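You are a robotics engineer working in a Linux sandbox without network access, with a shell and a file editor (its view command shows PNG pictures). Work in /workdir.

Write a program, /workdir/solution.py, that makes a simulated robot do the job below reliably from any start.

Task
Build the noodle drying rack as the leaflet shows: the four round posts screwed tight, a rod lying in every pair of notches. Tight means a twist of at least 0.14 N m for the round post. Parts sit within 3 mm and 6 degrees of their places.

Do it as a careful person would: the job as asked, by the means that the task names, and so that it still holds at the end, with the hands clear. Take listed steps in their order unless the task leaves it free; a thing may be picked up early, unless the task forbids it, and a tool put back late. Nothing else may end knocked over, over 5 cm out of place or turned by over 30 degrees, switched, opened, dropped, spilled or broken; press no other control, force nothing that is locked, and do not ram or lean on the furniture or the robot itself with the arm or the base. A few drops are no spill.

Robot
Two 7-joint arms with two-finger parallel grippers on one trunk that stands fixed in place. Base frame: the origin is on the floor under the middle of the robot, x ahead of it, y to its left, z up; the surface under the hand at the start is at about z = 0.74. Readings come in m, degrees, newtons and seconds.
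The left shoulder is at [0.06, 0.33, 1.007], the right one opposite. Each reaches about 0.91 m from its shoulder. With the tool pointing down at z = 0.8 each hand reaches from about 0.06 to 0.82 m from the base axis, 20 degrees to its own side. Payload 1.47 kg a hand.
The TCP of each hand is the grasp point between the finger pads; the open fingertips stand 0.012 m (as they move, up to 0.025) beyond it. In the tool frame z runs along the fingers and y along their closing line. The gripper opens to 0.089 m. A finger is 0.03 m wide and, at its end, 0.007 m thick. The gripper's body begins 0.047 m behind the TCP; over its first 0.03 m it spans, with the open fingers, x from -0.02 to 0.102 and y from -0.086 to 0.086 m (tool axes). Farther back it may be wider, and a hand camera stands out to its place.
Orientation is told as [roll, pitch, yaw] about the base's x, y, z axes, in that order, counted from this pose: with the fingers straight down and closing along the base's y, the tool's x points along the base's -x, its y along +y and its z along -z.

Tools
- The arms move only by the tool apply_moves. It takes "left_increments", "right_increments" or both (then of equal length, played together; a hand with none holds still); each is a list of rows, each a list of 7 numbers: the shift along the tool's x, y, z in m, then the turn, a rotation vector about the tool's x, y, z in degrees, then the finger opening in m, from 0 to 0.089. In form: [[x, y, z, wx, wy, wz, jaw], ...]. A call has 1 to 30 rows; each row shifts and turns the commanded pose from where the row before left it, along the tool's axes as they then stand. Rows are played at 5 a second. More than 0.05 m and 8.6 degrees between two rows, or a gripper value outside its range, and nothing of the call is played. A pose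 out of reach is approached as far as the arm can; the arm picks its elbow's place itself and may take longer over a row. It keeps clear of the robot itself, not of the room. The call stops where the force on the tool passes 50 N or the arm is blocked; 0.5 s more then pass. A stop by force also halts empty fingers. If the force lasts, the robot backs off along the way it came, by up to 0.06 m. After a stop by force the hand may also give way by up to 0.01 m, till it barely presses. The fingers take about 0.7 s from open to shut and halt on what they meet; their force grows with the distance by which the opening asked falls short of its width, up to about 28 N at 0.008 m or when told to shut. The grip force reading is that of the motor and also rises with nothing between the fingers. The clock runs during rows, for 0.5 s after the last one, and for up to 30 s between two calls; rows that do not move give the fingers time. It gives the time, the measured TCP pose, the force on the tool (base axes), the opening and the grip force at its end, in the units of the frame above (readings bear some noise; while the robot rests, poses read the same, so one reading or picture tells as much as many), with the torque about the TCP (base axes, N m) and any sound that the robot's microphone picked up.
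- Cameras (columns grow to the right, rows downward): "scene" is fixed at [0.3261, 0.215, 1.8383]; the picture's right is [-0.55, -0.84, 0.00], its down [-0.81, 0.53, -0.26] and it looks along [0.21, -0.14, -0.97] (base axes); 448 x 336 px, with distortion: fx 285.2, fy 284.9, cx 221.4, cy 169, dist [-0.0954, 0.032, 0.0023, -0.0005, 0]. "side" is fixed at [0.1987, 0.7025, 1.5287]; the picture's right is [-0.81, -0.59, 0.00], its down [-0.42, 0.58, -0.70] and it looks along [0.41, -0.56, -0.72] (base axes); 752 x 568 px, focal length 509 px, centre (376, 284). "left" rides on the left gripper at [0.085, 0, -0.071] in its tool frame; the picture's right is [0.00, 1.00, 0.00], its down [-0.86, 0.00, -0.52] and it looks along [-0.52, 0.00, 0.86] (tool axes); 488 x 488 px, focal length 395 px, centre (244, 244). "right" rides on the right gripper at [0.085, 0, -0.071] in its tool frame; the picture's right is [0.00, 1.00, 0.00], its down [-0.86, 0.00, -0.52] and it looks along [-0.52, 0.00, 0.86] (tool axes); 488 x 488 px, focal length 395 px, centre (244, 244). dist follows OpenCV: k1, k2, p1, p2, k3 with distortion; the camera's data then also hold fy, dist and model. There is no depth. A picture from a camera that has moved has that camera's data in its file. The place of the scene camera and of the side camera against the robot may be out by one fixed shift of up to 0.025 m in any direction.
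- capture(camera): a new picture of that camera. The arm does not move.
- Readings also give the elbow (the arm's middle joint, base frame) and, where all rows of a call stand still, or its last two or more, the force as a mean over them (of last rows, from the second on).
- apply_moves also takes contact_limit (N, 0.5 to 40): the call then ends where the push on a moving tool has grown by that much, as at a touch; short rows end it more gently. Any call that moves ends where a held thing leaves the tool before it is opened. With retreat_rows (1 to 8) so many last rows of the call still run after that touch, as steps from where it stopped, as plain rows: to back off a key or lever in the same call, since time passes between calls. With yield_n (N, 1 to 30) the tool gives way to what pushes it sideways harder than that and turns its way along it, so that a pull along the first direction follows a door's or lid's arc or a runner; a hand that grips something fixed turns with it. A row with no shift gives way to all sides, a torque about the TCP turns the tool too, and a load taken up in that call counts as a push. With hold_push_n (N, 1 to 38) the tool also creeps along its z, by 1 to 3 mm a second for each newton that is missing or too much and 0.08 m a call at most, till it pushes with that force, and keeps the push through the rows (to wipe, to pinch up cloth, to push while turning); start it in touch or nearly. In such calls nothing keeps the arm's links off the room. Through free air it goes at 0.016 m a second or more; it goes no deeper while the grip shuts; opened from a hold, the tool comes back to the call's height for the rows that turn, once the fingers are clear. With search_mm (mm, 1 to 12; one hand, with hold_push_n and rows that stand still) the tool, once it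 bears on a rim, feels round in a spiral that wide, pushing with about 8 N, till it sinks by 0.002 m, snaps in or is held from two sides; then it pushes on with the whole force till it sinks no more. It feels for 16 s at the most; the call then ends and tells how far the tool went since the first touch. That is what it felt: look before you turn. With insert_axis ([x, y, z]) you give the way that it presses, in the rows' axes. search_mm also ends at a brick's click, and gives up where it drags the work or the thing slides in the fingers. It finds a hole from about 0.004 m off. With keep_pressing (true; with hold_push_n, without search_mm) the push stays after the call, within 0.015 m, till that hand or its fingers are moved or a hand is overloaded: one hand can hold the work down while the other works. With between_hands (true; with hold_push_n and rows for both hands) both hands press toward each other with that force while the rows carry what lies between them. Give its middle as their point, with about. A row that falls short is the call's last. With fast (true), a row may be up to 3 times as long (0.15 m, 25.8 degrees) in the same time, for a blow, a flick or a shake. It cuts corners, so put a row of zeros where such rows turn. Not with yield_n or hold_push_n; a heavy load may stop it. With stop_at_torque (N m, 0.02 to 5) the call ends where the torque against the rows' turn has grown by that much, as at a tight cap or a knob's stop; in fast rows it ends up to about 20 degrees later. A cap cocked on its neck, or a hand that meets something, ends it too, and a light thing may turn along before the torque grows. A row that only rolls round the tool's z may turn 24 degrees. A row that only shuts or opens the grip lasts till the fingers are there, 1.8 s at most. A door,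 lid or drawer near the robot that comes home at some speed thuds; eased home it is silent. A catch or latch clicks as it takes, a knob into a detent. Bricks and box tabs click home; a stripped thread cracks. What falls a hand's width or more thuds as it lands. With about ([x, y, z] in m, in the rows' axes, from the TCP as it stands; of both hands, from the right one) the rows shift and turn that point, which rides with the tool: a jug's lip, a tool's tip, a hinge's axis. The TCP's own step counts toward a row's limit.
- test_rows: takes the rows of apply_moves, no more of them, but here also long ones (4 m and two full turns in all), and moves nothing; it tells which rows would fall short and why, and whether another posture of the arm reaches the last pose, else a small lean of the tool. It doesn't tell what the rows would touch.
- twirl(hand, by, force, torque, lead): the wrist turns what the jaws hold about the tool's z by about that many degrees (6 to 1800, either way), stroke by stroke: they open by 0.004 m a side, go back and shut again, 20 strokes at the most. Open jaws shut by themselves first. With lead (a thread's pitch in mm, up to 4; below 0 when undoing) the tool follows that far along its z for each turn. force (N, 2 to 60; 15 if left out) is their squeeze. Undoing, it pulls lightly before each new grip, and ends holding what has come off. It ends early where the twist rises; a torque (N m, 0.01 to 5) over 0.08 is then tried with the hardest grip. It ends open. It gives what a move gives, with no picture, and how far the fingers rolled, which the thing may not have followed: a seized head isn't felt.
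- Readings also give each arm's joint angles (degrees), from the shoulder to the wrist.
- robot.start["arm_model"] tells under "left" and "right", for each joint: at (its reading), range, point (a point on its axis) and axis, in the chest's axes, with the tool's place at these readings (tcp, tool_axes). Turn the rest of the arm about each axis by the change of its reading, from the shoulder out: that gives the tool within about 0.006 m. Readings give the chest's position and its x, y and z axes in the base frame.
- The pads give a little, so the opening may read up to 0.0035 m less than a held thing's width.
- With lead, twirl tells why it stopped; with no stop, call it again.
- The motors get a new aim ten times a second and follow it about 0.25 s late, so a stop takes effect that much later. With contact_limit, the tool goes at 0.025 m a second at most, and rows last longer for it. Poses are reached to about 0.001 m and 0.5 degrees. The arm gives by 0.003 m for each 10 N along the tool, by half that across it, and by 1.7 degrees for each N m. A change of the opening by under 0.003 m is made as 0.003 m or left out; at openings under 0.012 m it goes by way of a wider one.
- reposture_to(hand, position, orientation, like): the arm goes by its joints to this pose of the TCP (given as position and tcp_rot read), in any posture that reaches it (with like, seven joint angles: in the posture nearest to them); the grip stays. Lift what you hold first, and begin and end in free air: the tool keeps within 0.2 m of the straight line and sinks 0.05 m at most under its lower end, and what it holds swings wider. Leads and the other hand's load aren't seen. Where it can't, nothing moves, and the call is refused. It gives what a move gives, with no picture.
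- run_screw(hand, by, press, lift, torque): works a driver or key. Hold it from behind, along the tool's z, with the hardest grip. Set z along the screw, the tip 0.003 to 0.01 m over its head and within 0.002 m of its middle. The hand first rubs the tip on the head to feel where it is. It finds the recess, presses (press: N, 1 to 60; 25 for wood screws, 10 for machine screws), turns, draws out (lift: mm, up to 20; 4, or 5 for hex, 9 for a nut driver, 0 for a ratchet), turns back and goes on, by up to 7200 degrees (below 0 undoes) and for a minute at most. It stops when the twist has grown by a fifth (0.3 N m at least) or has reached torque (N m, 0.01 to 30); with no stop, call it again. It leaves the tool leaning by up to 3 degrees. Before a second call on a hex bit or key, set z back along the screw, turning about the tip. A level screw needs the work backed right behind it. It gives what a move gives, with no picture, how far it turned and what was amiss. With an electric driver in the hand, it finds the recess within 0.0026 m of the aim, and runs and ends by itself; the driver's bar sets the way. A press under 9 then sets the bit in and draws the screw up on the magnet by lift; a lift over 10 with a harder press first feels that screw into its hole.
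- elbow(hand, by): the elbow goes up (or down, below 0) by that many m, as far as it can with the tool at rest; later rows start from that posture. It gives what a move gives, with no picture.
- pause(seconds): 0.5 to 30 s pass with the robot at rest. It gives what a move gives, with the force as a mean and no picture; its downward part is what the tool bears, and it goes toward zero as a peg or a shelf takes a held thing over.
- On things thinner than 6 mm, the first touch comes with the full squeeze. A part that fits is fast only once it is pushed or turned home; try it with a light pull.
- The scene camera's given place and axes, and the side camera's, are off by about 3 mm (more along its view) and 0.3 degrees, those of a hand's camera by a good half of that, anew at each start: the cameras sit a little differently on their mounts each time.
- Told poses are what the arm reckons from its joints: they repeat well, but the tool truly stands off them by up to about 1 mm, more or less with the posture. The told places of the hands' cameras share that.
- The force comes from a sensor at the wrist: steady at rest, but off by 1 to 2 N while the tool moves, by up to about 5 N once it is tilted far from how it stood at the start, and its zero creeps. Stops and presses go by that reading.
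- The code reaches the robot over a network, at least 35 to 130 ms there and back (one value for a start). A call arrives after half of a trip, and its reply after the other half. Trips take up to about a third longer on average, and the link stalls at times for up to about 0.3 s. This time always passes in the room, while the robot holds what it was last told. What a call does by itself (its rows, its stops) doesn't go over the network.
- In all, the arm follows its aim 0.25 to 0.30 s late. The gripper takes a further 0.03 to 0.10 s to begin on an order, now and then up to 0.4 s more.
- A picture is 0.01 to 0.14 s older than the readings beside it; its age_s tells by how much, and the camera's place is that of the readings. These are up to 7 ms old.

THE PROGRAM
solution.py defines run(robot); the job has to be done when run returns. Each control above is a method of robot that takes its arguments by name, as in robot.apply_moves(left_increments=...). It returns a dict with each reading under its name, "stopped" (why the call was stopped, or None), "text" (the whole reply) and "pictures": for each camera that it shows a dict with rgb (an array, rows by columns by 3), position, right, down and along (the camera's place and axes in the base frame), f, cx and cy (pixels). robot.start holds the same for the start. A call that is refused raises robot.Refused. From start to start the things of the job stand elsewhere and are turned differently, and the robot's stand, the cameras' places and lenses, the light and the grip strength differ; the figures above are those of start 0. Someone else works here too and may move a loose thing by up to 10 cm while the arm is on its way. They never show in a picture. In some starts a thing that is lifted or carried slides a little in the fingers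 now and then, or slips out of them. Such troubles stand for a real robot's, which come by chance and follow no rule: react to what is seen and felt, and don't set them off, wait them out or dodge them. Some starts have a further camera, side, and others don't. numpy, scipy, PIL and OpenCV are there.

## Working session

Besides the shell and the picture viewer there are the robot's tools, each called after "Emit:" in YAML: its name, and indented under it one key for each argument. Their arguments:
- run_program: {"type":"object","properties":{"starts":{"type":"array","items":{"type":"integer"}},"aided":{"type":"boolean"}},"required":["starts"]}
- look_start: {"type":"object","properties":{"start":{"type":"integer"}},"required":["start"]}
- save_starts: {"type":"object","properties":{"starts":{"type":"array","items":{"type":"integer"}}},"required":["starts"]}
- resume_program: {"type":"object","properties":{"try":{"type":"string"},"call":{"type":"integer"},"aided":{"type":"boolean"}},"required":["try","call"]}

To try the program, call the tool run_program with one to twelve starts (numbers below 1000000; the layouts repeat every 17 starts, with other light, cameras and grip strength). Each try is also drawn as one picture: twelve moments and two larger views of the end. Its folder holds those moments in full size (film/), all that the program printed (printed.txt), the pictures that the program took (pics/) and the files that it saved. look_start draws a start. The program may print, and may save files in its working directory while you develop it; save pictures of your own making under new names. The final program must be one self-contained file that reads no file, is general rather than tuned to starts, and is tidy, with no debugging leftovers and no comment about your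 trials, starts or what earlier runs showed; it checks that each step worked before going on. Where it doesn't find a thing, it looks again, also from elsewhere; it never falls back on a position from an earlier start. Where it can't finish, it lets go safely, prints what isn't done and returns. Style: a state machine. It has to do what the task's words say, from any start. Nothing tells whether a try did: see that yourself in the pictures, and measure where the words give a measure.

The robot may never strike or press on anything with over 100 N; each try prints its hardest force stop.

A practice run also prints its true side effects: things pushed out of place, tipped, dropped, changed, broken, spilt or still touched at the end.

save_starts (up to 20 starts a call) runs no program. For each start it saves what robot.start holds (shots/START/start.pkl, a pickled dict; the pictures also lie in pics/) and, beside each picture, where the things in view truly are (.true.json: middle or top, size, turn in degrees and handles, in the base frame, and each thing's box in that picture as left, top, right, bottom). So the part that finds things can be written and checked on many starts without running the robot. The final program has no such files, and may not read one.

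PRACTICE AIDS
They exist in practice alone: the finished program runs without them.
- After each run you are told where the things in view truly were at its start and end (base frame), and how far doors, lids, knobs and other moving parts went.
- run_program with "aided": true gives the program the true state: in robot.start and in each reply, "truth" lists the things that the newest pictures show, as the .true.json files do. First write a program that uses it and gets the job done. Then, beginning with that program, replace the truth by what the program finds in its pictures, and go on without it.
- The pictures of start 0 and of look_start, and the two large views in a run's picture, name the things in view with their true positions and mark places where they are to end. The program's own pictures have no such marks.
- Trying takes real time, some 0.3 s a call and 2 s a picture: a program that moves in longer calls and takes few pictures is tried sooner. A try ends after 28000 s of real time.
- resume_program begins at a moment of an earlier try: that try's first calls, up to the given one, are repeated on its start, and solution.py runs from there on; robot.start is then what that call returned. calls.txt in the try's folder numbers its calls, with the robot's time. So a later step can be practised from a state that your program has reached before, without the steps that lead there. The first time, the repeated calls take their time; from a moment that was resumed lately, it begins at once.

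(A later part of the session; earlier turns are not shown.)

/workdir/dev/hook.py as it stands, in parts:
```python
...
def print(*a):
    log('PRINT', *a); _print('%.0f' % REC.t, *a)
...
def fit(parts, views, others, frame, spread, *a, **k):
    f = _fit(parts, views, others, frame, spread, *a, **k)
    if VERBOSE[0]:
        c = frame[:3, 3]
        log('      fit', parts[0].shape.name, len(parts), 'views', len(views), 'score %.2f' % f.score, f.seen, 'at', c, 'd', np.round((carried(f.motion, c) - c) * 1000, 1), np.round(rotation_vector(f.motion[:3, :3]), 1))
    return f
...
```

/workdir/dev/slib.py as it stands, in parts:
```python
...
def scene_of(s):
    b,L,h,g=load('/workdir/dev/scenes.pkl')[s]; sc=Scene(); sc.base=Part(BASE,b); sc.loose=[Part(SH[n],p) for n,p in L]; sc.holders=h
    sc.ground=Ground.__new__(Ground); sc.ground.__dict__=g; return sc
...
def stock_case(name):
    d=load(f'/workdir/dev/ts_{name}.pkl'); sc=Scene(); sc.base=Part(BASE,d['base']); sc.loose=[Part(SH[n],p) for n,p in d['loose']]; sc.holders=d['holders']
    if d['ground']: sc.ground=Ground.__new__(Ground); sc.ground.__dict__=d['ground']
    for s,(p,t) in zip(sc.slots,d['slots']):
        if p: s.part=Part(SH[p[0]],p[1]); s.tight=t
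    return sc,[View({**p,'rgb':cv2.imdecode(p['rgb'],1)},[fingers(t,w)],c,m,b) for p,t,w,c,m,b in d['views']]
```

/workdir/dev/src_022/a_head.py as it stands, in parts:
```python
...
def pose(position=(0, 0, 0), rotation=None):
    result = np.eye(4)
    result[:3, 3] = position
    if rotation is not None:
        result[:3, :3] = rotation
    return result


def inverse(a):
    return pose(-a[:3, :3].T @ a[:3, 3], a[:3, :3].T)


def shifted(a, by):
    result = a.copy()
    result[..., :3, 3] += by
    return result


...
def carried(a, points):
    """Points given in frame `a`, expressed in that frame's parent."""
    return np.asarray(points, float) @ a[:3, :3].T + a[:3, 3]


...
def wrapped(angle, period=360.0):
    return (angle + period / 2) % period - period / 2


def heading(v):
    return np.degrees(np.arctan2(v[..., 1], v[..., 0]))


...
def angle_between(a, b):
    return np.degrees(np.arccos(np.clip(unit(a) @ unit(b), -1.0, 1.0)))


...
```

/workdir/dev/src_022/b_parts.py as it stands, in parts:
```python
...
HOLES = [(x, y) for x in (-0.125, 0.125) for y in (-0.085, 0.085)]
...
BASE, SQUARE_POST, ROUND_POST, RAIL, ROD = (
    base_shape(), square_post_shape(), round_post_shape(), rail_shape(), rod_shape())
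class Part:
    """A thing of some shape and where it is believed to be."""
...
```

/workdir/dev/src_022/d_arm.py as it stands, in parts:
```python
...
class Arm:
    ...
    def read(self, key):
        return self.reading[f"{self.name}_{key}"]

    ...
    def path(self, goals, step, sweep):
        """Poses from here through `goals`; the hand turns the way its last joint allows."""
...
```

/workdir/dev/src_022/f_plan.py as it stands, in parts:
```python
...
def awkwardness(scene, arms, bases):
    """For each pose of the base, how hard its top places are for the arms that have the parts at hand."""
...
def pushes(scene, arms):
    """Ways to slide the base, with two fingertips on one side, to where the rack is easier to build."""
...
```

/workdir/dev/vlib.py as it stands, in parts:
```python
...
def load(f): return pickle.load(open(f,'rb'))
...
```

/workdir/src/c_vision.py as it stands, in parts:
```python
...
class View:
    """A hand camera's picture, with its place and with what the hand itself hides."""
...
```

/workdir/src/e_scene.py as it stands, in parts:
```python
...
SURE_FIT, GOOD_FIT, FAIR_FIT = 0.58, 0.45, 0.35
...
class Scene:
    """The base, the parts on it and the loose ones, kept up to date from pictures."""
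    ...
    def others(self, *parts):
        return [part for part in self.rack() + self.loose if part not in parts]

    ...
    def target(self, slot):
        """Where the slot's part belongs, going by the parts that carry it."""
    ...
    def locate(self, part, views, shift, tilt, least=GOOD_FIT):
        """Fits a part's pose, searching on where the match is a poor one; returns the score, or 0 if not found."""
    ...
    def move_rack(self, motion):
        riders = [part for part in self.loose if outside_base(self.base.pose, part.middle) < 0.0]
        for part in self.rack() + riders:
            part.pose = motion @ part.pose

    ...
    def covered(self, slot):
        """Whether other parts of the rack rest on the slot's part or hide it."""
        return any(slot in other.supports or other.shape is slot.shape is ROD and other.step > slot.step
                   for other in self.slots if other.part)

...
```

View /workdir/v/a.png

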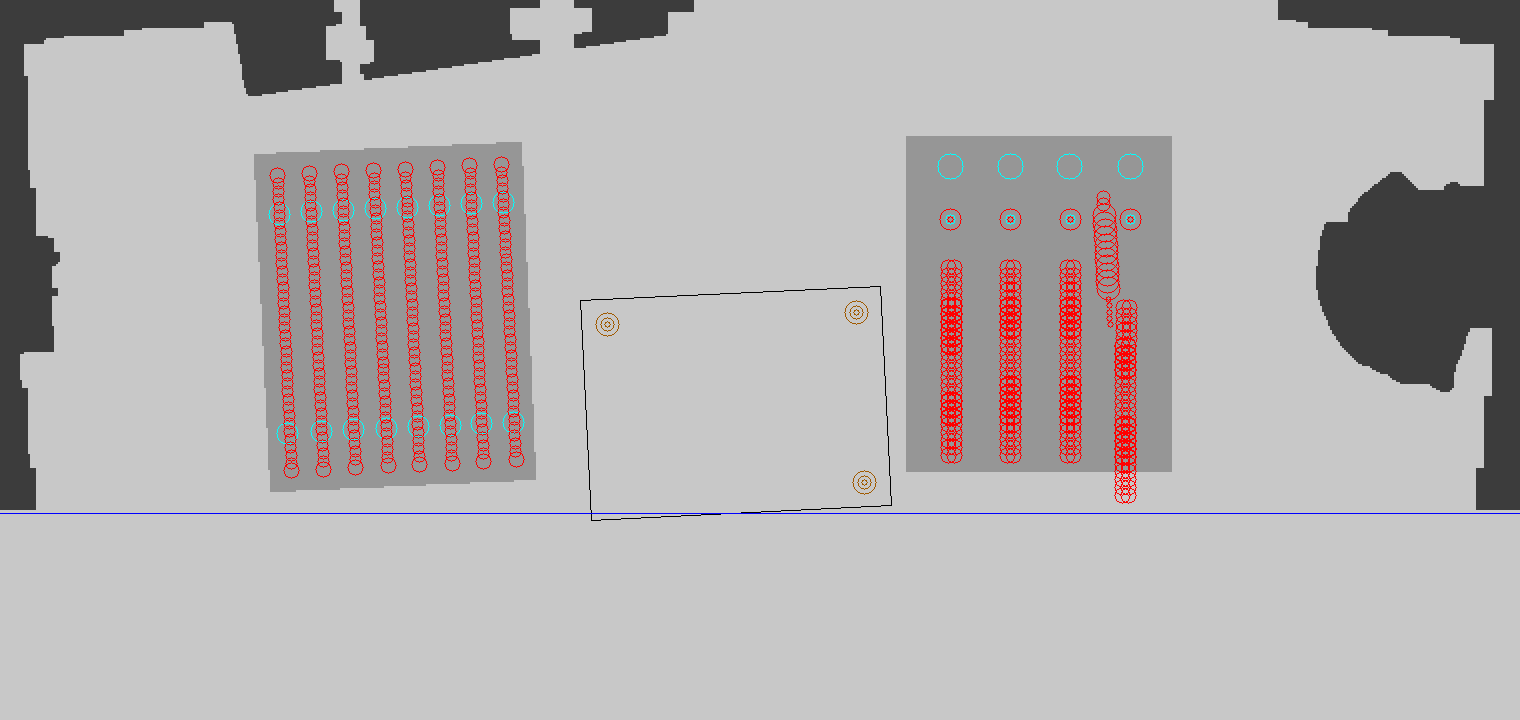

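```bash
cd /workdir && cat > /tmp/a.py <<'EOF'
exec(open('/workdir/dev/slib.py').read())
S=load('dev/scenes.pkl')
for s in sorted(S):
    sc=scene_of(s); b=sc.base.pose
    near=min(carried(b,(x,y,0))[0] for x,y in HOLES); far=max(carried(b,(x,y,0))[0] for x,y in HOLES)
    out=f'{s} edge {sc.ground.edge:.3f} base {b[:2,3]} yaw {wrapped(heading(b[:3,0]),180):.0f} near {near:.3f} far {far:.3f} awk {awkwardness(sc,arms,b[None])[0]:.1f} '
    out+=str([round(float(awkwardness(sc,arms,shifted(b,d*X)[None])[0]),1) for d in (-.06,-.03,.03,.06)])
    for k in range(4):
        p=next(pushes(sc,arms),None)
        if not p: break
        sc.move_rack(p.base@inverse(sc.base.pose)); b=sc.base.pose
        near=min(carried(b,(x,y,0))[0] for x,y in HOLES)
        out+=f' -> {b[:2,3]} near {near:.3f} awk {awkwardness(sc,arms,b[None])[0]:.1f}'
    print(out,flush=True)
EOF
python3 /tmp/a.py; grep -l "slipped" runs/*/printed.txt | while read f; do echo $f; grep -c slipped $f; done
```

```text
1 edge 0.446 base [ 0.6571 -0.0346] yaw -16 near 0.514 far 0.800 awk 19.8 [9.0, 13.7, 41.9, 65.5] -> [ 0.5985 -0.0219] near 0.462 awk 11.1
2 edge 0.446 base [ 0.6757 -0.0625] yaw 15 near 0.533 far 0.818 awk 43.6 [35.7, 39.1, 50.2, 58.9] -> [0.645  0.0004] near 0.519 awk 37.0 -> [ 0.5953 -0.0053] near 0.462 awk 11.8
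4 edge 0.298 base [0.516  0.0943] yaw 11 near 0.377 far 0.655 awk 11.4 [5.9, 8.5, 31.4, 32.8] -> [0.4417 0.0646] near 0.312 awk 2.3
5 edge 0.346 base [ 0.5474 -0.0516] yaw 85 near 0.452 far 0.643 awk 4.9 [2.5, 4.0, 6.9, 10.6]
7 edge 0.396 base [0.6592 0.1054] yaw 89 near 0.571 far 0.747 awk 60.7 [18.9, 23.8, 64.9, 71.4] -> [0.5415 0.0823] near 0.445 awk 8.0
9 edge 0.446 base [ 0.6569 -0.02  ] yaw -1 near 0.531 far 0.783 awk 38.4 [13.9, 35.0, 43.1, 65.8] -> [ 0.6069 -0.0213] near 0.465 awk 10.4
10 edge 0.446 base [0.693  0.0404] yaw 88 near 0.605 far 0.781 awk 47.1 [16.6, 22.5, 72.8, 98.4] -> [0.5731 0.0364] near 0.477 awk 7.6
14 edge 0.446 base [0.6971 0.0391] yaw -81 near 0.594 far 0.800 awk 26.8 [14.3, 20.0, 51.6, 64.0] -> [0.5776 0.0284] near 0.489 awk 8.5
15 edge 0.396 base [ 0.6337 -0.0101] yaw -90 near 0.549 far 0.719 awk 13.6 [6.9, 9.4, 19.0, 26.5] -> [ 0.5151 -0.0289] near 0.430 awk 3.2
16 edge 0.446 base [ 0.6693 -0.0682] yaw 17 near 0.525 far 0.813 awk 43.2 [35.2, 38.6, 49.6, 58.4] -> [ 0.5893 -0.0693] near 0.460 awk 14.0
runs/016_start0/printed.txt
2
runs/017_start103/printed.txt
1
runs/017_start111/printed.txt
2
runs/022_start114/printed.txt
2
runs/022_start116/printed.txt
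2
runs/022_start118/printed.txt
1
runs/022_start129/printed.txt
1
```

```bash
cd /workdir && cat > dev/r4.py <<'EOF'
"""r4.py run -> pickles every review call (scene before, views) into dev/rv_<run>_<call>.pkl"""
import sys; sys.path.insert(0,'/workdir/dev')
import replay,pickle,numpy as np,io,contextlib,cv2
run=sys.argv[1]
m,robot=replay.load('/workdir/runs/'+run)
P=lambda p:(p.shape.name,p.pose) if p else None
vi=m.View.__init__
def init(s,picture,in_hand,camera,mount,balance):
    vi(s,picture,in_hand,camera,mount,balance); s.src=({**picture,'rgb':cv2.imencode('.png',picture['rgb'])[1]},in_hand[0].pose,in_hand[0].opening,camera,mount,balance)
m.View.__init__=init
fi=m.fingers
def fingers(tool,opening):
    p=fi(tool,opening); p.opening=opening; return p
m.fingers=fingers
ts=m.Scene.review
def take(sc,views):
    d=dict(base=sc.base.pose,loose=[P(p) for p in sc.loose],slots=[(P(s.part),s.tight) for s in sc.slots],holders=sc.holders,ground=sc.ground and sc.ground.__dict__,views=[v.src for v in views])
    pickle.dump(d,open(f'/workdir/dev/ts_rv_{run}_{robot.i:04d}.pkl','wb'))
    ts(sc,views)
m.Scene.review=take
with contextlib.redirect_stdout(io.StringIO()): m.run(robot,dump=False)
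EOF
time (python3 dev/r4.py 022_start130 & python3 dev/r4.py 022_start125; wait); time (python3 dev/r4.py 022_start117 & python3 dev/r4.py 022_start127; wait); ls dev/ts_rv*
```

```text
dev/ts_rv_022_start117_0147.pkl
dev/ts_rv_022_start117_0186.pkl
dev/ts_rv_022_start117_0298.pkl
dev/ts_rv_022_start117_0605.pkl
dev/ts_rv_022_start117_0646.pkl
dev/ts_rv_022_start117_0688.pkl
dev/ts_rv_022_start117_0714.pkl
dev/ts_rv_022_start117_0814.pkl
dev/ts_rv_022_start125_0089.pkl
dev/ts_rv_022_start125_0126.pkl
dev/ts_rv_022_start125_0222.pkl
dev/ts_rv_022_start125_0264.pkl
dev/ts_rv_022_start125_0360.pkl
dev/ts_rv_022_start125_0700.pkl
dev/ts_rv_022_start125_0739.pkl
dev/ts_rv_022_start125_0785.pkl
dev/ts_rv_022_start125_0809.pkl
dev/ts_rv_022_start125_0852.pkl
dev/ts_rv_022_start125_0896.pkl
dev/ts_rv_022_start125_0959.pkl
dev/ts_rv_022_start125_1063.pkl
dev/ts_rv_022_start127_0146.pkl
dev/ts_rv_022_start127_0188.pkl
dev/ts_rv_022_start127_0282.pkl
dev/ts_rv_022_start127_0487.pkl
dev/ts_rv_022_start127_0528.pkl
dev/ts_rv_022_start127_0566.pkl
dev/ts_rv_022_start127_0717.pkl
dev/ts_rv_022_start127_0756.pkl
dev/ts_rv_022_start127_0856.pkl
dev/ts_rv_022_start130_0147.pkl
dev/ts_rv_022_start130_0187.pkl
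dev/ts_rv_022_start130_0282.pkl
dev/ts_rv_022_start130_0305.pkl
dev/ts_rv_022_start130_0343.pkl
dev/ts_rv_022_start130_0736.pkl
dev/ts_rv_022_start130_0760.pkl
dev/ts_rv_022_start130_0800.pkl
dev/ts_rv_022_start130_0876.pkl
dev/ts_rv_022_start130_0917.pkl
dev/ts_rv_022_start130_0948.pkl
dev/ts_rv_022_start130_1000.pkl
dev/ts_rv_022_start130_1037.pkl
dev/ts_rv_022_start130_1075.pkl
dev/ts_rv_022_start130_1112.pkl
real	5m7.522s
user	9m48.190s
sys	0m4.644s

real	1m39.160s
user	3m14.354s
sys	0m1.204s
```

```bash
cd /workdir && cat > dev/s3.py <<'EOF'
exec(open('/workdir/dev/slib.py').read())
for f in sorted(glob.glob(f'dev/ts_rv_022_start{sys.argv[1]}_*')):
    name=f[7:-4]; sc,views=stock_case(name)
    if not any(s.part and s.shape is ROD for s in sc.slots): continue
    print(name,len(views))
    for s in sc.slots:
        if not s.part or sc.covered(s) or s.shape is SQUARE_POST: continue
        T=sc.base.pose@s.place
        def off(p):
            o=(p.middle-Part(s.shape,T).middle)@sc.base.pose[:3,:3]*1000
            return '%5.1f %5.1f %5.1f t%4.1f'%(*o,abs(wrapped(angle_between(p.pose[:3,2],T[:3,2]),180)))
        a=Part(s.shape,s.part.pose); others=sc.others(s.part); keep=s.part; 
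        s.part=a; sa=sc.locate(a,views,0.0015,0.7,FAIR_FIT); s.part=keep
        b=Part(s.shape,sc.target(s)); fb=fit([b],views,others,pose(b.middle,sc.base.pose[:3,:3]),[0.004 if s.shape is ROD else 0.0015,0.0015,0.0003 if s.shape is not ROUND_POST else 0.003,0.2,0.1,0.5]); b.pose=fb.motion@b.pose
        print('   ',s.step,s.shape.name[:3],s.place[:2,3],'was',off(keep),'| 6dof %.2f'%sa,off(a),'| flat %.2f'%fb.score,off(b))
EOF
(python3 dev/s3.py 130 > /tmp/o1 & python3 dev/s3.py 127 > /tmp/o2; wait); cat /tmp/o1 /tmp/o2
```

```text
rv_022_start130_0282 4
    4 rod [ 0.    -0.051] was   0.0  -0.2   0.0 t 0.1 | 6dof 0.63   1.3  -1.2  -1.6 t 0.3 | flat 0.61   1.5  -0.8  -0.4 t 0.1
    4 rod [ 0.    -0.017] was   0.0  -0.2   0.0 t 0.1 | 6dof 0.70   2.1  -1.0  -0.9 t 0.2 | flat 0.69   1.9  -0.9  -0.4 t 0.1
    4 rod [0.    0.017] was   0.0  -0.2   0.0 t 0.1 | 6dof 0.66   1.7  -0.6  -0.3 t 0.5 | flat 0.65   1.4  -0.6  -0.0 t 0.2
    4 rod [0.    0.051] was   0.0  -0.2   0.0 t 0.1 | 6dof 0.68   1.1  -0.9   1.0 t 0.1 | flat 0.67   1.1  -0.9   0.4 t 0.0
rv_022_start130_0305 4
    4 rod [ 0.    -0.051] was   1.3  -1.1  -1.5 t 0.4 | 6dof 0.63   1.6  -1.5  -1.1 t 0.2 | flat 0.63   1.5  -1.3  -0.4 t 0.1
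    4 rod [ 0.    -0.017] was   0.5  -1.1  -0.3 t 0.2 | 6dof 0.69   0.3  -1.3  -0.7 t 0.3 | flat 0.68   0.1  -1.3  -0.3 t 0.1
    4 rod [0.    0.017] was   1.6  -0.7  -0.4 t 0.5 | 6dof 0.66   1.7  -1.0  -0.2 t 0.5 | flat 0.65   1.5  -1.0  -0.0 t 0.2
    4 rod [0.    0.051] was   1.1  -1.0   0.9 t 0.1 | 6dof 0.66   1.2  -1.2   1.4 t 0.1 | flat 0.65   1.2  -1.2   0.6 t 0.0
rv_022_start130_0343 4
    4 rod [ 0.    -0.051] was  -0.6   0.3   0.0 t 0.2 | 6dof 0.63  -0.1  -1.5  -1.3 t 0.1 | flat 0.62  -0.2  -1.3  -0.5 t 0.2
    4 rod [ 0.    -0.017] was   0.3  -1.3  -0.8 t 0.3 | 6dof 0.68   0.3  -1.3  -0.7 t 0.3 | flat 0.67   0.1  -1.2  -0.3 t 0.1
    4 rod [0.    0.017] was  -0.3  -0.6  -0.3 t 0.3 | 6dof 0.66  -0.6  -1.0  -0.4 t 0.5 | flat 0.65  -0.9  -1.0  -0.1 t 0.1
    4 rod [0.    0.051] was   1.2  -1.3   1.4 t 0.1 | 6dof 0.65   1.2  -1.0   1.1 t 0.2 | flat 0.64   1.2  -0.9   0.4 t 0.1
rv_022_start130_0736 4
    4 rod [ 0.    -0.051] was  -0.1  -1.5  -1.5 t 0.1 | 6dof 0.56   0.6  -0.9   0.5 t 0.4 | flat 0.55   0.3  -0.9   0.2 t 0.0
    4 rod [ 0.    -0.017] was   0.3  -1.3  -0.8 t 0.3 | 6dof 0.62   0.7  -1.3   0.6 t 0.2 | flat 0.61   0.6  -1.3   0.2 t 0.1
    4 rod [0.    0.017] was  -0.6  -1.1  -0.5 t 0.5 | 6dof 0.63   0.4  -1.3   1.0 t 0.5 | flat 0.62   0.2  -1.3   0.3 t 0.1
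    4 rod [0.    0.051] was   1.1  -1.1   1.1 t 0.1 | 6dof 0.66   1.9  -1.1   1.3 t 0.5 | flat 0.64   1.6  -1.1   0.4 t 0.2
    5 rou [-0.125 -0.085] was   0.0  -0.0  -0.0 t 0.0 | 6dof 0.79   3.0  -0.2   0.3 t 1.2 | flat 0.69   3.1  -0.1  -0.2 t 0.4
    5 rou [-0.125  0.085] was   0.0  -0.0   0.0 t 0.0 | 6dof 0.72   3.4  -0.7   1.6 t 0.9 | flat 0.70   3.7  -0.7   1.9 t 0.1
    5 rou [ 0.125 -0.085] was   0.0   0.0  -0.0 t 0.0 | 6dof 0.78  -1.0   0.5   0.6 t 0.2 | flat 0.78  -1.1   0.5   1.0 t 0.0
    5 rou [0.125 0.085] was   0.0  -0.0   0.0 t 0.0 | 6dof 0.78  -0.3   0.4   0.2 t 0.2 | flat 0.78  -0.3   0.4  -0.0 t 0.1
rv_022_start130_0760 4
    4 rod [ 0.    -0.051] was   0.5  -0.9   0.3 t 0.3 | 6dof 0.56   1.1  -0.9   0.5 t 0.3 | flat 0.55   0.9  -1.0   0.2 t 0.0
    4 rod [ 0.    -0.017] was   0.7  -1.3   0.6 t 0.2 | 6dof 0.61   1.2  -1.3   0.4 t 0.2 | flat 0.61   1.1  -1.3   0.1 t 0.1
    4 rod [0.    0.017] was   0.5  -1.4   1.1 t 0.6 | 6dof 0.63   0.8  -1.3   0.9 t 0.5 | flat 0.62   0.6  -1.3   0.3 t 0.1
    4 rod [0.    0.051] was   0.8  -0.3   1.2 t 0.5 | 6dof 0.67   1.1  -0.6   1.0 t 0.4 | flat 0.67   0.9  -0.6   0.3 t 0.1
    5 rou [-0.125 -0.085] was   3.0  -0.2   0.2 t 1.2 | 6dof 0.80   2.4  -0.1   0.1 t 0.9 | flat 0.74   2.3  -0.0  -0.5 t 0.3
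    5 rou [-0.125  0.085] was   3.3  -0.9   1.7 t 1.0 | 6dof 0.73   2.7  -0.6   1.9 t 0.9 | flat 0.71   2.8  -0.6   1.6 t 0.1
    5 rou [ 0.125 -0.085] was   0.0   0.0  -0.0 t 0.0 | 6dof 0.81  -0.3   0.4   0.2 t 0.3 | flat 0.81  -0.4   0.4   0.6 t 0.1
    5 rou [0.125 0.085] was   0.0  -0.0   0.0 t 0.0 | 6dof 0.79   0.2   0.3   0.1 t 0.2 | flat 0.79   0.2   0.3   0.0 t 0.1
rv_022_start130_0800 4
    4 rod [ 0.    -0.051] was   1.1  -1.0   0.3 t 0.3 | 6dof 0.55   2.4  -0.9   1.2 t 0.4 | flat 0.53   2.0  -1.0   0.2 t 0.1
    4 rod [ 0.    -0.017] was   1.1  -1.4   0.3 t 0.2 | 6dof 0.61   2.1  -1.4   0.8 t 0.4 | flat 0.60   1.9  -1.4   0.2 t 0.1
    4 rod [0.    0.017] was   0.8  -1.4   0.9 t 0.4 | 6dof 0.65   2.0  -1.3   1.2 t 0.7 | flat 0.63   1.4  -1.3   0.3 t 0.0
    4 rod [0.    0.051] was   1.0  -0.7   0.9 t 0.3 | 6dof 0.66   1.7  -0.8   1.7 t 0.3 | flat 0.64   1.5  -0.7   0.4 t 0.0
    6 rai [-0.125  0.   ] was   4.0  -0.9   0.0 t 0.1 | 6dof 0.73   3.6  -0.6   0.7 t 0.2 | flat 0.71   3.6  -0.6   0.4 t 0.2
    6 rai [0.125 0.   ] was   0.0  -0.0  -0.0 t 0.0 | 6dof 0.74   0.2  -0.2   0.9 t 0.5 | flat 0.73   0.3  -0.2   0.5 t 0.5
rv_022_start130_0876 4
    4 rod [ 0.    -0.051] was  -0.0  -0.2   0.0 t 0.1 | 6dof 0.38  10.8   0.1   0.8 t 1.1 | flat 0.34   3.7   0.0  -0.1 t 0.5
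    4 rod [ 0.    -0.017] was  -2.1  -0.2   0.4 t 0.3 | 6dof 0.62  -0.7  -1.4  -0.4 t 0.1 | flat 0.63  -0.6  -1.4  -0.1 t 0.0
    4 rod [0.    0.017] was  -2.1   0.2   0.4 t 0.4 | 6dof 0.66  -2.1  -0.6   0.6 t 0.2 | flat 0.66  -2.3  -0.5   0.1 t 0.1
    4 rod [0.    0.051] was  -1.2  -0.6   2.4 t 0.2 | 6dof 0.68  -3.5  -1.2   0.7 t 0.3 | flat 0.68  -3.8  -1.1   0.1 t 0.2
    6 rai [-0.125  0.   ] was   3.6  -0.6   0.7 t 0.2 | 6dof 0.78   6.2  -0.5  -0.1 t 5.1 | flat 0.52   6.1  -0.6   0.1 t 3.1
    6 rai [0.125 0.   ] was   0.2  -0.2   0.9 t 0.5 | 6dof 0.79   0.8   0.0  -0.3 t 0.8 | flat 0.78   0.7   0.0  -0.3 t 0.8
rv_022_start130_0917 4
    4 rod [ 0.    -0.051] was   1.1   0.1   0.8 t 2.0 | 6dof 0.39  10.1  -0.0   0.7 t 1.6 | flat 0.34   0.4   0.1  -0.1 t 0.5
    4 rod [ 0.    -0.017] was  -0.7  -1.5  -0.3 t 0.1 | 6dof 0.61  -0.3  -1.6   0.0 t 0.1 | flat 0.61  -0.3  -1.6   0.0 t 0.1
    4 rod [0.    0.017] was  -1.3  -0.5   1.1 t 0.2 | 6dof 0.65  -0.6  -0.8   0.8 t 0.4 | flat 0.64  -0.8  -0.8   0.2 t 0.2
    4 rod [0.    0.051] was   0.5  -0.3   0.4 t 0.2 | 6dof 0.68   0.1  -0.5   0.9 t 0.2 | flat 0.67  -0.0  -0.5   0.3 t 0.2
    5 rou [-0.125 -0.085] was   3.0  -0.2   0.2 t 1.2 | 6dof 0.76   0.6   0.8   0.6 t 0.1 | flat 0.76   0.4   0.7   0.2 t 0.0
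    5 rou [-0.125  0.085] was   3.3  -0.9   1.7 t 1.0 | 6dof 0.70   0.3   0.1   0.6 t 0.6 | flat 0.72   0.1  -0.0  -0.7 t 0.1
    6 rai [0.125 0.   ] was   0.8   0.0  -0.4 t 0.8 | 6dof 0.76   0.9   0.2  -0.1 t 0.9 | flat 0.75   0.8   0.2  -0.1 t 0.8
rv_022_start130_0948 4
    4 rod [ 0.    -0.051] was   1.4   0.1   0.8 t 1.9 | 6dof 0.37   1.7   0.0  -0.3 t 1.8 | flat 0.35  -0.0  -0.0  -0.0 t 0.4
    4 rod [ 0.    -0.017] was  -0.2  -1.6   0.2 t 0.1 | 6dof 0.60  -1.1  -1.5   0.6 t 0.3 | flat 0.59  -1.2  -1.5   0.1 t 0.2
    4 rod [0.    0.017] was  -0.6  -0.9   1.2 t 0.4 | 6dof 0.65  -1.4  -0.9   1.3 t 0.4 | flat 0.63  -1.4  -0.9   0.3 t 0.3
    4 rod [0.    0.051] was  -0.0  -0.6   1.0 t 0.2 | 6dof 0.68   0.3  -0.6   1.3 t 0.1 | flat 0.67   0.3  -0.6   0.4 t 0.1
    6 rai [-0.125  0.   ] was   4.0  -0.9   0.0 t 0.1 | 6dof 0.75   0.6  -0.6   1.0 t 0.2 | flat 0.74   0.5  -0.7   0.5 t 0.1
    6 rai [0.125 0.   ] was   0.8   0.2  -0.1 t 0.9 | 6dof 0.76   1.1   0.1   0.3 t 0.9 | flat 0.75   1.0   0.1   0.2 t 0.9
rv_022_start130_1000 4
    4 rod [ 0.    -0.017] was  -1.0  -1.6   0.5 t 0.3 | 6dof 0.60  -1.0  -1.5   0.1 t 0.1 | flat 0.60  -1.1  -1.5   0.0 t 0.1
    4 rod [0.    0.017] was  -1.6  -0.9   1.4 t 0.3 | 6dof 0.64  -1.5  -0.8   0.9 t 0.3 | flat 0.64  -1.4  -0.8   0.2 t 0.3
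    4 rod [0.    0.051] was   0.3  -0.7   1.4 t 0.1 | 6dof 0.68   0.3  -0.5   1.1 t 0.2 | flat 0.67   0.5  -0.5   0.3 t 0.1
    6 rai [-0.125  0.   ] was   0.5  -0.6   1.0 t 0.2 | 6dof 0.72   0.5  -0.6   1.1 t 0.1 | flat 0.71   0.4  -0.7   0.5 t 0.1
    6 rai [0.125 0.   ] was   1.1   0.1   0.3 t 0.9 | 6dof 0.76   1.2   0.2   0.2 t 0.9 | flat 0.75   1.1   0.2   0.0 t 0.9
rv_022_start130_1037 4
    4 rod [ 0.    -0.017] was  -0.9  -1.6   0.1 t 0.1 | 6dof 0.63  -0.5  -1.4   0.2 t 0.7 | flat 0.62  -1.2  -1.4   0.1 t 0.1
    4 rod [0.    0.017] was  -2.7  -0.9   3.2 t 0.4 | 6dof 0.67  -0.5  -0.7   2.3 t 0.2 | flat 0.67  -1.2  -0.6   0.4 t 0.3
    4 rod [0.    0.051] was   2.6  -0.7   2.9 t 0.2 | 6dof 0.69   1.1  -0.4   1.5 t 0.4 | flat 0.67   0.4  -0.3   0.4 t 0.1
    6 rai [-0.125  0.   ] was   0.4  -0.7   1.0 t 0.1 | 6dof 0.77   0.4  -0.7   0.9 t 0.3 | flat 0.76   0.4  -0.8   0.5 t 0.1
    6 rai [0.125 0.   ] was   1.1   0.2   0.1 t 0.9 | 6dof 0.76   1.0  -0.0   0.5 t 0.9 | flat 0.76   1.0  -0.1   0.3 t 0.8
rv_022_start130_1075 4
    4 rod [ 0.    -0.017] was  -0.7  -1.4   0.3 t 0.4 | 6dof 0.60  -0.8  -1.6   0.6 t 0.3 | flat 0.59  -1.0  -1.6   0.2 t 0.1
    4 rod [0.    0.017] was  -0.0  -0.8   3.1 t 0.2 | 6dof 0.66  -1.2  -0.9   1.4 t 0.3 | flat 0.65  -1.4  -0.9   0.3 t 0.2
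    4 rod [0.    0.051] was   1.2  -0.5   1.6 t 0.4 | 6dof 0.70   0.7  -0.6   1.4 t 0.3 | flat 0.69   0.4  -0.5   0.4 t 0.1
    6 rai [-0.125  0.   ] was   0.4  -0.7   0.8 t 0.3 | 6dof 0.71   0.6  -0.6   0.9 t 0.3 | flat 0.71   0.6  -0.7   0.4 t 0.1
    6 rai [0.125 0.   ] was   1.0  -0.0   0.5 t 0.8 | 6dof 0.73   0.8   0.2   0.8 t 0.9 | flat 0.73   0.8   0.1   0.4 t 0.9
rv_022_start130_1112 4
    4 rod [ 0.    -0.017] was  -0.8  -1.6   0.6 t 0.2 | 6dof 0.64  -0.8  -1.4   0.3 t 0.4 | flat 0.63  -1.2  -1.4   0.1 t 0.1
    4 rod [0.    0.017] was  -1.3  -1.0   1.5 t 0.3 | 6dof 0.68  -0.8  -0.7   1.0 t 0.5 | flat 0.67  -1.4  -0.7   0.3 t 0.2
    4 rod [0.    0.051] was   0.6  -0.7   1.5 t 0.2 | 6dof 0.70   1.0  -0.4   1.6 t 0.3 | flat 0.68   0.4  -0.3   0.4 t 0.2
    6 rai [-0.125  0.   ] was   0.6  -0.6   1.0 t 0.3 | 6dof 0.78   0.4  -0.8   0.9 t 0.1 | flat 0.77   0.4  -0.8   0.5 t 0.0
    6 rai [0.125 0.   ] was   0.8   0.2   0.8 t 0.9 | 6dof 0.78   1.0  -0.0   0.6 t 0.9 | flat 0.77   1.0  -0.0   0.3 t 0.9
rv_022_start127_0282 4
    4 rod [ 0.    -0.051] was  -0.0  -0.3  -0.0 t 0.1 | 6dof 0.66   0.3  -0.2   0.3 t 0.1 | flat 0.67   0.4  -0.2   0.2 t 0.0
    4 rod [ 0.    -0.017] was  -0.0  -0.3  -0.0 t 0.1 | 6dof 0.69   0.1  -0.5   0.2 t 0.2 | flat 0.69   0.2  -0.5   0.1 t 0.2
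    4 rod [0.    0.017] was  -0.0  -0.3  -0.0 t 0.1 | 6dof 0.69   1.1  -0.2   0.3 t 0.4 | flat 0.69   1.1  -0.2   0.1 t 0.4
    4 rod [0.    0.051] was   0.0  -0.3  -0.0 t 0.1 | 6dof 0.74   0.8  -0.9   0.3 t 0.1 | flat 0.74   0.8  -0.9   0.1 t 0.1
rv_022_start127_0487 4
    4 rod [ 0.    -0.051] was   0.3  -0.2   0.1 t 0.2 | 6dof 0.69   2.2  -0.6   0.2 t 0.0 | flat 0.69   2.2  -0.7   0.1 t 0.0
    4 rod [ 0.    -0.017] was   0.1  -0.5   0.2 t 0.2 | 6dof 0.73   1.7  -0.6   0.1 t 0.2 | flat 0.73   1.7  -0.6   0.0 t 0.1
    4 rod [0.    0.017] was   1.2  -0.2   0.2 t 0.4 | 6dof 0.69   1.9  -0.3   0.4 t 0.2 | flat 0.69   1.9  -0.3   0.2 t 0.2
    4 rod [0.    0.051] was   0.7  -0.9   0.3 t 0.1 | 6dof 0.72   4.1  -0.8   0.5 t 0.2 | flat 0.71   4.2  -0.8   0.2 t 0.1
    5 rou [-0.125 -0.085] was  -0.0  -0.0  -0.0 t 0.0 | 6dof 0.80   0.3   0.8   0.3 t 0.2 | flat 0.79   0.3   0.8   0.3 t 0.0
    5 rou [ 0.125 -0.085] was   0.0  -0.0  -0.0 t 0.0 | 6dof 0.77   0.6  -0.0  -0.3 t 0.1 | flat 0.77   0.7   0.0  -0.3 t 0.0
rv_022_start127_0528 4
    4 rod [ 0.    -0.051] was  -0.1  -0.8   0.0 t 0.0 | 6dof 0.70   0.2  -0.6   0.5 t 0.1 | flat 0.70   0.1  -0.6   0.2 t 0.0
    4 rod [ 0.    -0.017] was   1.7  -0.7   0.0 t 0.2 | 6dof 0.71   1.9  -0.8   0.5 t 0.1 | flat 0.71   1.9  -0.9   0.2 t 0.0
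    4 rod [0.    0.017] was   1.9  -0.4   0.4 t 0.2 | 6dof 0.70   2.2  -0.6   0.6 t 0.1 | flat 0.70   2.2  -0.6   0.2 t 0.1
    4 rod [0.    0.051] was   0.5  -0.7   0.3 t 0.1 | 6dof 0.72   0.5  -0.4   0.8 t 0.3 | flat 0.72   0.5  -0.4   0.3 t 0.2
    5 rou [-0.125 -0.085] was  -0.0  -0.0  -0.0 t 0.0 | 6dof 0.82   0.3   0.5   0.1 t 0.3 | flat 0.82   0.3   0.5   0.3 t 0.1
    5 rou [ 0.125 -0.085] was  -0.0  -0.0  -0.0 t 0.0 | 6dof 0.81   0.4  -0.0   0.8 t 0.2 | flat 0.81   0.4  -0.0   1.1 t 0.1
rv_022_start127_0566 4
    4 rod [ 0.    -0.051] was   0.2  -0.6   0.5 t 0.1 | 6dof 0.71   0.2  -0.6   0.1 t 0.1 | flat 0.71   0.2  -0.6   0.0 t 0.1
    4 rod [ 0.    -0.017] was   0.8  -0.6   0.2 t 0.1 | 6dof 0.71   0.7  -0.8  -0.1 t 0.2 | flat 0.71   0.7  -0.8  -0.1 t 0.1
    4 rod [0.    0.017] was   0.1  -0.7   0.3 t 0.2 | 6dof 0.70  -0.4  -0.7   0.1 t 0.2 | flat 0.70  -0.4  -0.7   0.0 t 0.2
    4 rod [0.    0.051] was   0.5  -0.5   0.8 t 0.3 | 6dof 0.72   0.6  -0.3   0.2 t 0.3 | flat 0.72   0.7  -0.3   0.1 t 0.2
    5 rou [-0.125 -0.085] was   0.0  -0.0  -0.0 t 0.0 | 6dof 0.76   0.3   0.5  -0.2 t 0.2 | flat 0.77   0.3   0.5  -0.2 t 0.1
    5 rou [ 0.125 -0.085] was  -0.0  -0.0  -0.0 t 0.0 | 6dof 0.81   0.8  -0.2   0.1 t 0.1 | flat 0.81   0.8  -0.2   0.2 t 0.0
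rv_022_start127_0717 4
    4 rod [ 0.    -0.051] was   0.2  -0.6   0.1 t 0.1 | 6dof 0.71   0.9  -0.5   0.8 t 0.1 | flat 0.71   0.9  -0.6   0.4 t 0.1
    4 rod [ 0.    -0.017] was   0.7  -0.8  -0.1 t 0.2 | 6dof 0.71   0.6  -0.7   0.6 t 0.3 | flat 0.71   0.7  -0.8   0.3 t 0.1
    4 rod [0.    0.017] was  -0.5  -0.8   0.1 t 0.2 | 6dof 0.70  -1.1  -0.6   0.7 t 0.2 | flat 0.70  -1.1  -0.7   0.3 t 0.2
    4 rod [0.    0.051] was   0.6  -0.4   0.3 t 0.3 | 6dof 0.73   0.0  -0.4   0.8 t 0.2 | flat 0.72   0.1  -0.4   0.3 t 0.1
    5 rou [-0.125 -0.085] was   0.0  -0.0  -0.0 t 0.0 | 6dof 0.82   0.2   0.8   0.7 t 0.2 | flat 0.82   0.2   0.8   0.7 t 0.0
    5 rou [-0.125  0.085] was  -0.0  -0.0  -0.0 t 0.0 | 6dof 0.81   0.1   0.0   0.6 t 0.1 | flat 0.81   0.1   0.0   0.7 t 0.0
    5 rou [ 0.125 -0.085] was   0.0  -0.0  -0.0 t 0.0 | 6dof 0.81   1.1  -0.0   1.0 t 0.2 | flat 0.81   1.0  -0.0   1.1 t 0.1
    5 rou [0.125 0.085] was  -0.0  -0.0  -0.0 t 0.0 | 6dof 0.80   1.1  -0.0   1.2 t 0.3 | flat 0.79   1.1  -0.1   1.6 t 0.1
rv_022_start127_0756 4
    4 rod [ 0.    -0.051] was   0.9  -0.6   0.8 t 0.1 | 6dof 0.73   0.8  -0.5   0.7 t 0.2 | flat 0.73   0.8  -0.6   0.2 t 0.2
    4 rod [ 0.    -0.017] was   0.6  -0.8   0.6 t 0.3 | 6dof 0.75   0.6  -0.7   0.5 t 0.2 | flat 0.75   0.8  -0.8   0.2 t 0.0
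    4 rod [0.    0.017] was  -1.0  -0.7   0.7 t 0.2 | 6dof 0.73  -0.7  -0.7   0.7 t 0.1 | flat 0.73  -0.8  -0.7   0.2 t 0.1
    4 rod [0.    0.051] was  -0.1  -0.5   0.8 t 0.2 | 6dof 0.78   0.1  -0.5   0.9 t 0.3 | flat 0.77   0.2  -0.4   0.3 t 0.2
    6 rai [-0.125  0.   ] was  -0.0  -0.0  -0.0 t 0.0 | 6dof 0.73  -0.3  -0.5   1.0 t 0.3 | flat 0.71  -0.4  -0.6   0.5 t 0.1
    6 rai [0.125 0.   ] was  -0.0  -0.0  -0.0 t 0.0 | 6dof 0.75   0.2   0.3   0.7 t 0.2 | flat 0.74   0.2   0.3   0.4 t 0.2
rv_022_start127_0856 4
    7 rod [ 0.    -0.051] was   0.0  -0.1  -0.0 t 0.2 | 6dof 0.68  -0.1  -0.1   0.3 t 0.6 | flat 0.68   0.1  -0.1   0.2 t 0.3
    7 rod [ 0.    -0.017] was   0.0  -0.1  -0.0 t 0.2 | 6dof 0.71   0.6  -0.5   0.4 t 0.3 | flat 0.71   0.8  -0.5   0.2 t 0.1
    7 rod [0.    0.017] was  -0.0  -0.1  -0.0 t 0.2 | 6dof 0.75   0.7  -0.1   0.3 t 0.6 | flat 0.74   1.0  -0.1   0.1 t 0.3
    7 rod [0.    0.051] was   0.0  -0.1  -0.0 t 0.2 | 6dof 0.70   0.6   0.0   0.6 t 0.3 | flat 0.69   0.7   0.1   0.3 t 0.2
```

```bash
cd /workdir && grep -n "ADJUST" runs/022_start130/log.txt | head -30; dev/lg 022_start130 736 760 220
```

```text
514: 283   559.6     plan left [0.5791 0.0297 0.882 ] cost 0.8 lean [-0.  0.] [-0.  0.] grip [0.    0.    0.014] ADJUST
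529: 292   573.0 ADJUST left step 4, rod at [0.0, -0.017, 0.117] on the base
564: 306   586.4     plan left [0.6133 0.0309 0.8817] cost 0.8 lean [-0.  0.] [-0.  0.] grip [0.    0.    0.014] ADJUST
579: 315   599.5 ADJUST left step 4, rod at [0.0, -0.051, 0.117] on the base
589: 321   604.7     plan left [0.545  0.0275 0.8826] cost 0.7 lean [-0.  0.] [-0.  0.] grip [0.    0.    0.014] ADJUST
604: 330   618.9 ADJUST left step 4, rod at [0.0, 0.017, 0.117] on the base
1141: 737  1461.5     plan right [0.5096 0.025  0.8843] cost 0.7 lean [-0.  0.] [-0.  0.] grip [0.    0.    0.014] ADJUST
1156: 746  1477.2 ADJUST right step 4, rod at [0.0, 0.051, 0.117] on the base
1345: 824  1618.8     plan left [0.5782 0.0293 0.884 ] cost 0.8 lean [-0.  0.] [-0.  0.] grip [0.    0.    0.014] ADJUST
1360: 833  1633.4 ADJUST left step 4, rod at [0.0, -0.017, 0.117] on the base
1370: 839  1638.9     plan left [0.5444 0.027  0.8846] cost 0.7 lean [-0.  0.] [-0.  0.] grip [0.    0.    0.014] ADJUST
1385: 848  1653.2 ADJUST left step 4, rod at [0.0, 0.017, 0.117] on the base
1395: 854  1659.4     plan left [0.5098 0.0268 0.8867] cost 0.7 lean [-0.  0.] [-0.  0.] grip [0.    0.    0.014] ADJUST
1410: 863  1674.0 ADJUST left step 4, rod at [0.0, 0.051, 0.117] on the base
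1451: 879  1695.3     plan right [0.5439 0.0234 0.8838] cost 1.1 lean [-0.  0.] [-0.  0.] grip [0.    0.    0.014] ADJUST
1467: 889  1713.0 ADJUST right step 4, rod at [0.0, 0.017, 0.117] on the base
1477: 895  1718.4     plan right [0.5097 0.0186 0.8838] cost 0.8 lean [-0.  0.] [-0.  0.] grip [0.    0.    0.014] ADJUST
1492: 904  1732.8 ADJUST right step 4, rod at [0.0, 0.051, 0.117] on the base
 736 1461.5 fit base 15 views 4 score 0.54 8712 at [0.5607 0.0266 0.753 ] d [-1.3 -0.4 -0.3] [0. 0. 0.1]
 736 1461.5 fit round post 1 views 4 score 0.78 254 at [0.4671 0.1459 0.94 ] d [-0.3 -0.2 -0.1] [-0. -0. -0.]
 736 1461.5 fit round post 1 views 4 score 0.75 267 at [0.6368 0.1561 0.94 ] d [-0.4 -1. 0.5] [-0.2 0. -0. ]
 736 1461.5 fit round post 1 views 4 score 0.68 263 at [ 0.482 -0.1037 0.94 ] d [0.7 3.4 1.7] [-0.9 0.4 -0. ]
 736 1461.5 fit round post 1 views 4 score 0.75 287 at [ 0.6517 -0.0935 0.94 ] d [0. 3. 0.2] [-1.1 0.4 -0. ]
 736 1461.5 fit rod 1 views 4 score 0.64 876 at [0.5095 0.0243 0.8841] d [0.1 0.6 0.2] [-0.4 -0. -0.2]
 736 1461.5 fit rod 1 views 4 score 0.64 876 at [0.5096 0.0249 0.8843] d [0. 0. 0.] [0. 0. 0.]
 736 1461.5 fit rod 1 views 4 score 0.64 876 at [0.5096 0.0249 0.8843] d [-0. 0.1 0. ] [-0.1 -0. 0. ]
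 736 1461.5 fit rod 1 views 4 score 0.64 876 at [0.5096 0.025 0.8843] d [0. 0. 0.] [-0. -0. 0.]
 736 1461.5 fit rod 1 views 4 score 0.61 872 at [0.5435 0.0247 0.8825] d [0.3 1. 1.5] [-0. -0. -0.1]
 736 1461.5 fit rod 1 views 4 score 0.61 872 at [0.5438 0.0257 0.884 ] d [0. 0. 0.1] [0. 0. 0.]
 736 1461.5 fit rod 1 views 4 score 0.61 872 at [0.5438 0.0257 0.8841] d [-0. 0. 0.1] [-0.1 -0. -0. ]
 736 1461.5 fit rod 1 views 4 score 0.61 872 at [0.5438 0.0257 0.8841] d [-0. 0. 0.] [-0. -0. 0.]
 736 1461.5 fit rod 1 views 4 score 0.59 891 at [0.5776 0.0276 0.8822] d [0. 0.4 1.3] [ 0.1 0. -0.2]
 736 1461.5 fit rod 1 views 4 score 0.59 891 at [0.5777 0.028 0.8835] d [-0. -0. 0.1] [0. 0. 0.]
 736 1461.5 fit rod 1 views 4 score 0.59 891 at [0.5777 0.028 0.8835] d [-0. -0. 0.] [ 0. 0. -0.]
 736 1461.5 fit rod 1 views 4 score 0.59 891 at [0.5777 0.028 0.8836] d [0. 0. 0.] [-0. -0. 0.]
 736 1461.5 fit rod 1 views 4 score 0.52 935 at [0.6119 0.0293 0.8815] d [-0.6 0.6 1.7] [-0.2 -0. -0.1]
 736 1461.5 fit rod 1 views 4 score 0.52 935 at [0.6112 0.0298 0.8832] d [0. 0. 0.1] [0. 0. 0.]
 736 1461.5 fit rod 1 views 4 score 0.52 935 at [0.6112 0.0298 0.8833] d [-0. 0.1 0.1] [-0.1 -0. -0. ]
 736 1461.5 fit rod 1 views 4 score 0.52 935 at [0.6112 0.0298 0.8833] d [-0. 0.1 0.1] [-0.1 -0. -0. ]
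 736 1461.5 CHOOSE right step 5 round post at [-0.125 0.085 0.111]
 737 1461.5 APPROACH right step 4 rod at [0.0 0.051 0.117]
 737 1461.5 plan right [0.5096 0.025 0.8843] cost 0.7 lean [-0. 0.] [-0. 0.] grip [0. 0. 0.014] ADJUST
 738 1466.2 r 3 p [0.4902 0.0127 1.2128] [-0.3 28.0 -161.3] F [-0.2 -0.1 0.3] T [0.02 0.0 0.0] w 0.0887 j [29 13 25] 
 739 1466.2 fit base 15 views 1 score 0.61 2325 at [0.5594 0.0262 0.753 ] d [ 0.2 0. -0.7] [ 0. 0. -0.]
 740 1467.9 r 4 p [0.4503 0.0111 1.1116] [-0.1 27.9 -160.3] F [-0.3 -0.3 0.5] T [0.03 0.01 0.02] w 0.0887 j [30 14 29] 
 741 1467.9 fit rod 1 views 1 score 0.61 233 at [0.5097 0.025 0.8843] d [-0.4 0.1 -0.3] [-0. -0. -0.]
 742 1471.6 r 14 p [0.5101 0.0252 0.9681] [0.0 -0.1 -86.6] F [0.1 -0.3 0.1] T [0.06 0.01 0.0] w 0.0207 j [ 27 14 -52] 
 743 1471.6 fit rod 1 views 1 score 0.76 154 at [0.5093 0.0251 0.884 ] d [-0. 0.2 -0. ] [-0.1 -0. 0. ]
 743 1471.6 GRASP right step 4 rod at [0.0 0.051 0.117]
 744 1476.1 r 19 p [0.5094 0.0246 0.898] [0.0 -0.2 -87.2] F [0.3 0.0 -0.1] T [0.0 0.04 0.01] w 0.0207 j [ 29 11 -51] cl4.0 
 745 1476.1 fit rod 1 views 1 score 0.88 82 at [0.5093 0.0251 0.884 ] d [0. 0. 0.1] [0.1 0. 0.1]
 746 1477.2 r 1 p [0.509 0.0247 0.8977] [0.0 -0.1 -87.0] F [-0.2 0.0 -0.1] T [0.01 0.06 0.08] w 0.0116 j [ 29 11 -51] 
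 746 1477.2 ADJUST right step 4 rod at [0.0 0.051 0.117]
 747 1478.4 r 3 p [0.5086 0.0235 0.8995] [0.0 -0.2 -87.1] F [0.8 -0.1 -0.2] T [-0.01 0.02 0.1] w 0.0116 j [ 29 11 -51] cl4.0 
 748 1479.8 r 3 p [0.5079 0.0227 0.8994] [0.0 -0.2 -87.0] F [0.1 0.0 -0.2] T [0.0 0.01 0.01] w 0.0213 j [ 29 11 -51] 
 749 1481.2 r 4 p [0.5084 0.0233 0.9295] [0.0 -0.2 -87.1] F [0.1 0.0 -0.5] T [0.01 0.02 0.0] w 0.0213 j [ 29 11 -52] 
 750 1482.7 r 4 p [0.5085 0.0235 0.9742] [0.0 -0.2 -87.0] F [-0.2 -0.2 -0.2] T [0.03 -0.02 0.01] w 0.0213 j [ 29 12 -52] 
 750 1482.7 CHECK right step 4 rod at [0.0 0.051 0.117]
 751 1482.7 fit rod 1 views 1 score 0.74 152 at [0.509 0.024 0.8842] d [-0.2 0.7 -0.1] [-0. -0. -0.]
 751 1482.7 CHOOSE right step 4 rod at [0.0 0.051 0.117]
 751 1482.7 INSPECT right step 4 rod at [0.0 0.051 0.117]
 752 1486.3 r 14 p [0.4264 -0.0508 1.2126] [0.1 27.9 -162.1] F [0.0 0.1 -0.3] T [0.01 0.0 0.0] w 0.0887 j [26 13 22] 
 754 1487.8 r 4 p [0.4268 0.074 1.212] [0.0 27.8 -157.1] F [0.0 0.1 -0.3] T [0.01 0.0 0.0] w 0.0887 j [29 23 31] 
 755 1489.0 reposture right [0.4275 0.0741 1.212] [-0.1 27.9 -157.1] [43.4 -3.1 9.3 89.7 -13.8 69.2 32.0] 
 757 1490.7 r 4 p [0.5538 0.0757 1.2119] [0.2 28.1 -160.9] F [0.0 -0.4 -0.2] T [0.07 -0.03 0.04] w 0.0887 j [39 6 26] 
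 759 1493.0 r 4 p [0.5528 -0.0465 1.2124] [0.1 27.9 -165.5] F [-0.1 -0.2 0.0] T [0.03 0.0 0.02] w 0.0887 j [31 2 20] 
 760 1493.0 fit base 15 views 4 score 0.60 8710 at [0.5596 0.0262 0.753 ] d [-0.4 -0.5 -0.4] [ 0. 0. -0.1]
 760 1493.0 fit round post 1 views 4 score 0.77 260 at [0.467 0.1455 0.94 ] d [-0.2 0.2 -0. ] [ 0. 0.1 -0. ]
 760 1493.0 fit round post 1 views 4 score 0.77 262 at [0.6367 0.1555 0.94 ] d [-0.4 -0.3 0.2] [-0.2 -0.1 -0. ]
 760 1493.0 fit round post 1 views 4 score 0.68 262 at [ 0.4823 -0.1007 0.9416] d [-0.1 -0.7 -0.1] [ 0.1 -0.1 0. ]
 760 1493.0 fit round post 1 views 4 score 0.78 276 at [ 0.6514 -0.0911 0.9402] d [-0.1 -0.6 -0. ] [ 0.1 -0.1 0. ]
 760 1493.0 fit rod 1 views 4 score 0.65 877 at [0.5085 0.0235 0.8842] d [ 0.3 0.3 -0.3] [0.2 0. 0. ]
 760 1493.0 fit rod 1 views 4 score 0.65 877 at [0.5089 0.0238 0.8839] d [ 0. 0. -0.] [0. 0. 0.]
 760 1493.0 fit rod 1 views 4 score 0.65 877 at [0.5089 0.0238 0.8839] d [-0. -0. -0.] [ 0. 0. -0.]
 760 1493.0 fit rod 1 views 4 score 0.65 877 at [0.5089 0.0238 0.8839] d [-0. -0. -0.] [ 0. 0. -0.]
 760 1493.0 fit rod 1 views 4 score 0.61 874 at [0.5436 0.0252 0.8841] d [-0. 0.3 -0.2] [ 0.1 0. -0. ]
 760 1493.0 fit rod 1 views 4 score 0.61 874 at [0.5436 0.0256 0.884 ] d [-0. 0. -0.] [0. 0. 0.]
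 760 1493.0 fit rod 1 views 4 score 0.61 874 at [0.5436 0.0256 0.884 ] d [ 0. -0. -0.] [0. 0. 0.]
 760 1493.0 fit rod 1 views 4 score 0.61 874 at [0.5436 0.0256 0.884 ] d [ 0. -0. -0.] [ 0. 0. -0.]
 760 1493.0 fit rod 1 views 4 score 0.59 901 at [0.5774 0.0274 0.8836] d [ 0. 0.4 -0.3] [ 0.1 0. -0. ]
 760 1493.0 fit rod 1 views 4 score 0.59 901 at [0.5774 0.0279 0.8833] d [ 0. 0. -0.] [0. 0. 0.]
 760 1493.0 fit rod 1 views 4 score 0.59 901 at [0.5774 0.0279 0.8833] d [-0. -0. -0.] [0. 0. 0.]
 760 1493.0 fit rod 1 views 4 score 0.59 901 at [0.5774 0.0279 0.8833] d [-0. -0. -0.] [0. 0. 0.]
 760 1493.0 fit rod 1 views 4 score 0.52 930 at [0.611 0.0293 0.8833] d [0. 0.6 0. ] [ 0. 0. -0.]
 760 1493.0 fit rod 1 views 4 score 0.52 929 at [0.611 0.0298 0.8833] d [0. 0. 0.] [0. 0. 0.]
 760 1493.0 fit rod 1 views 4 score 0.52 929 at [0.611 0.0299 0.8833] d [-0. 0. -0.] [-0. -0. -0.]
 760 1493.0 fit rod 1 views 4 score 0.52 930 at [0.611 0.0299 0.8833] d [-0. 0. -0.] [-0. -0. -0.]
 760 1493.0 CHOOSE right step 4 rod at [0.0 0.051 0.117]
```

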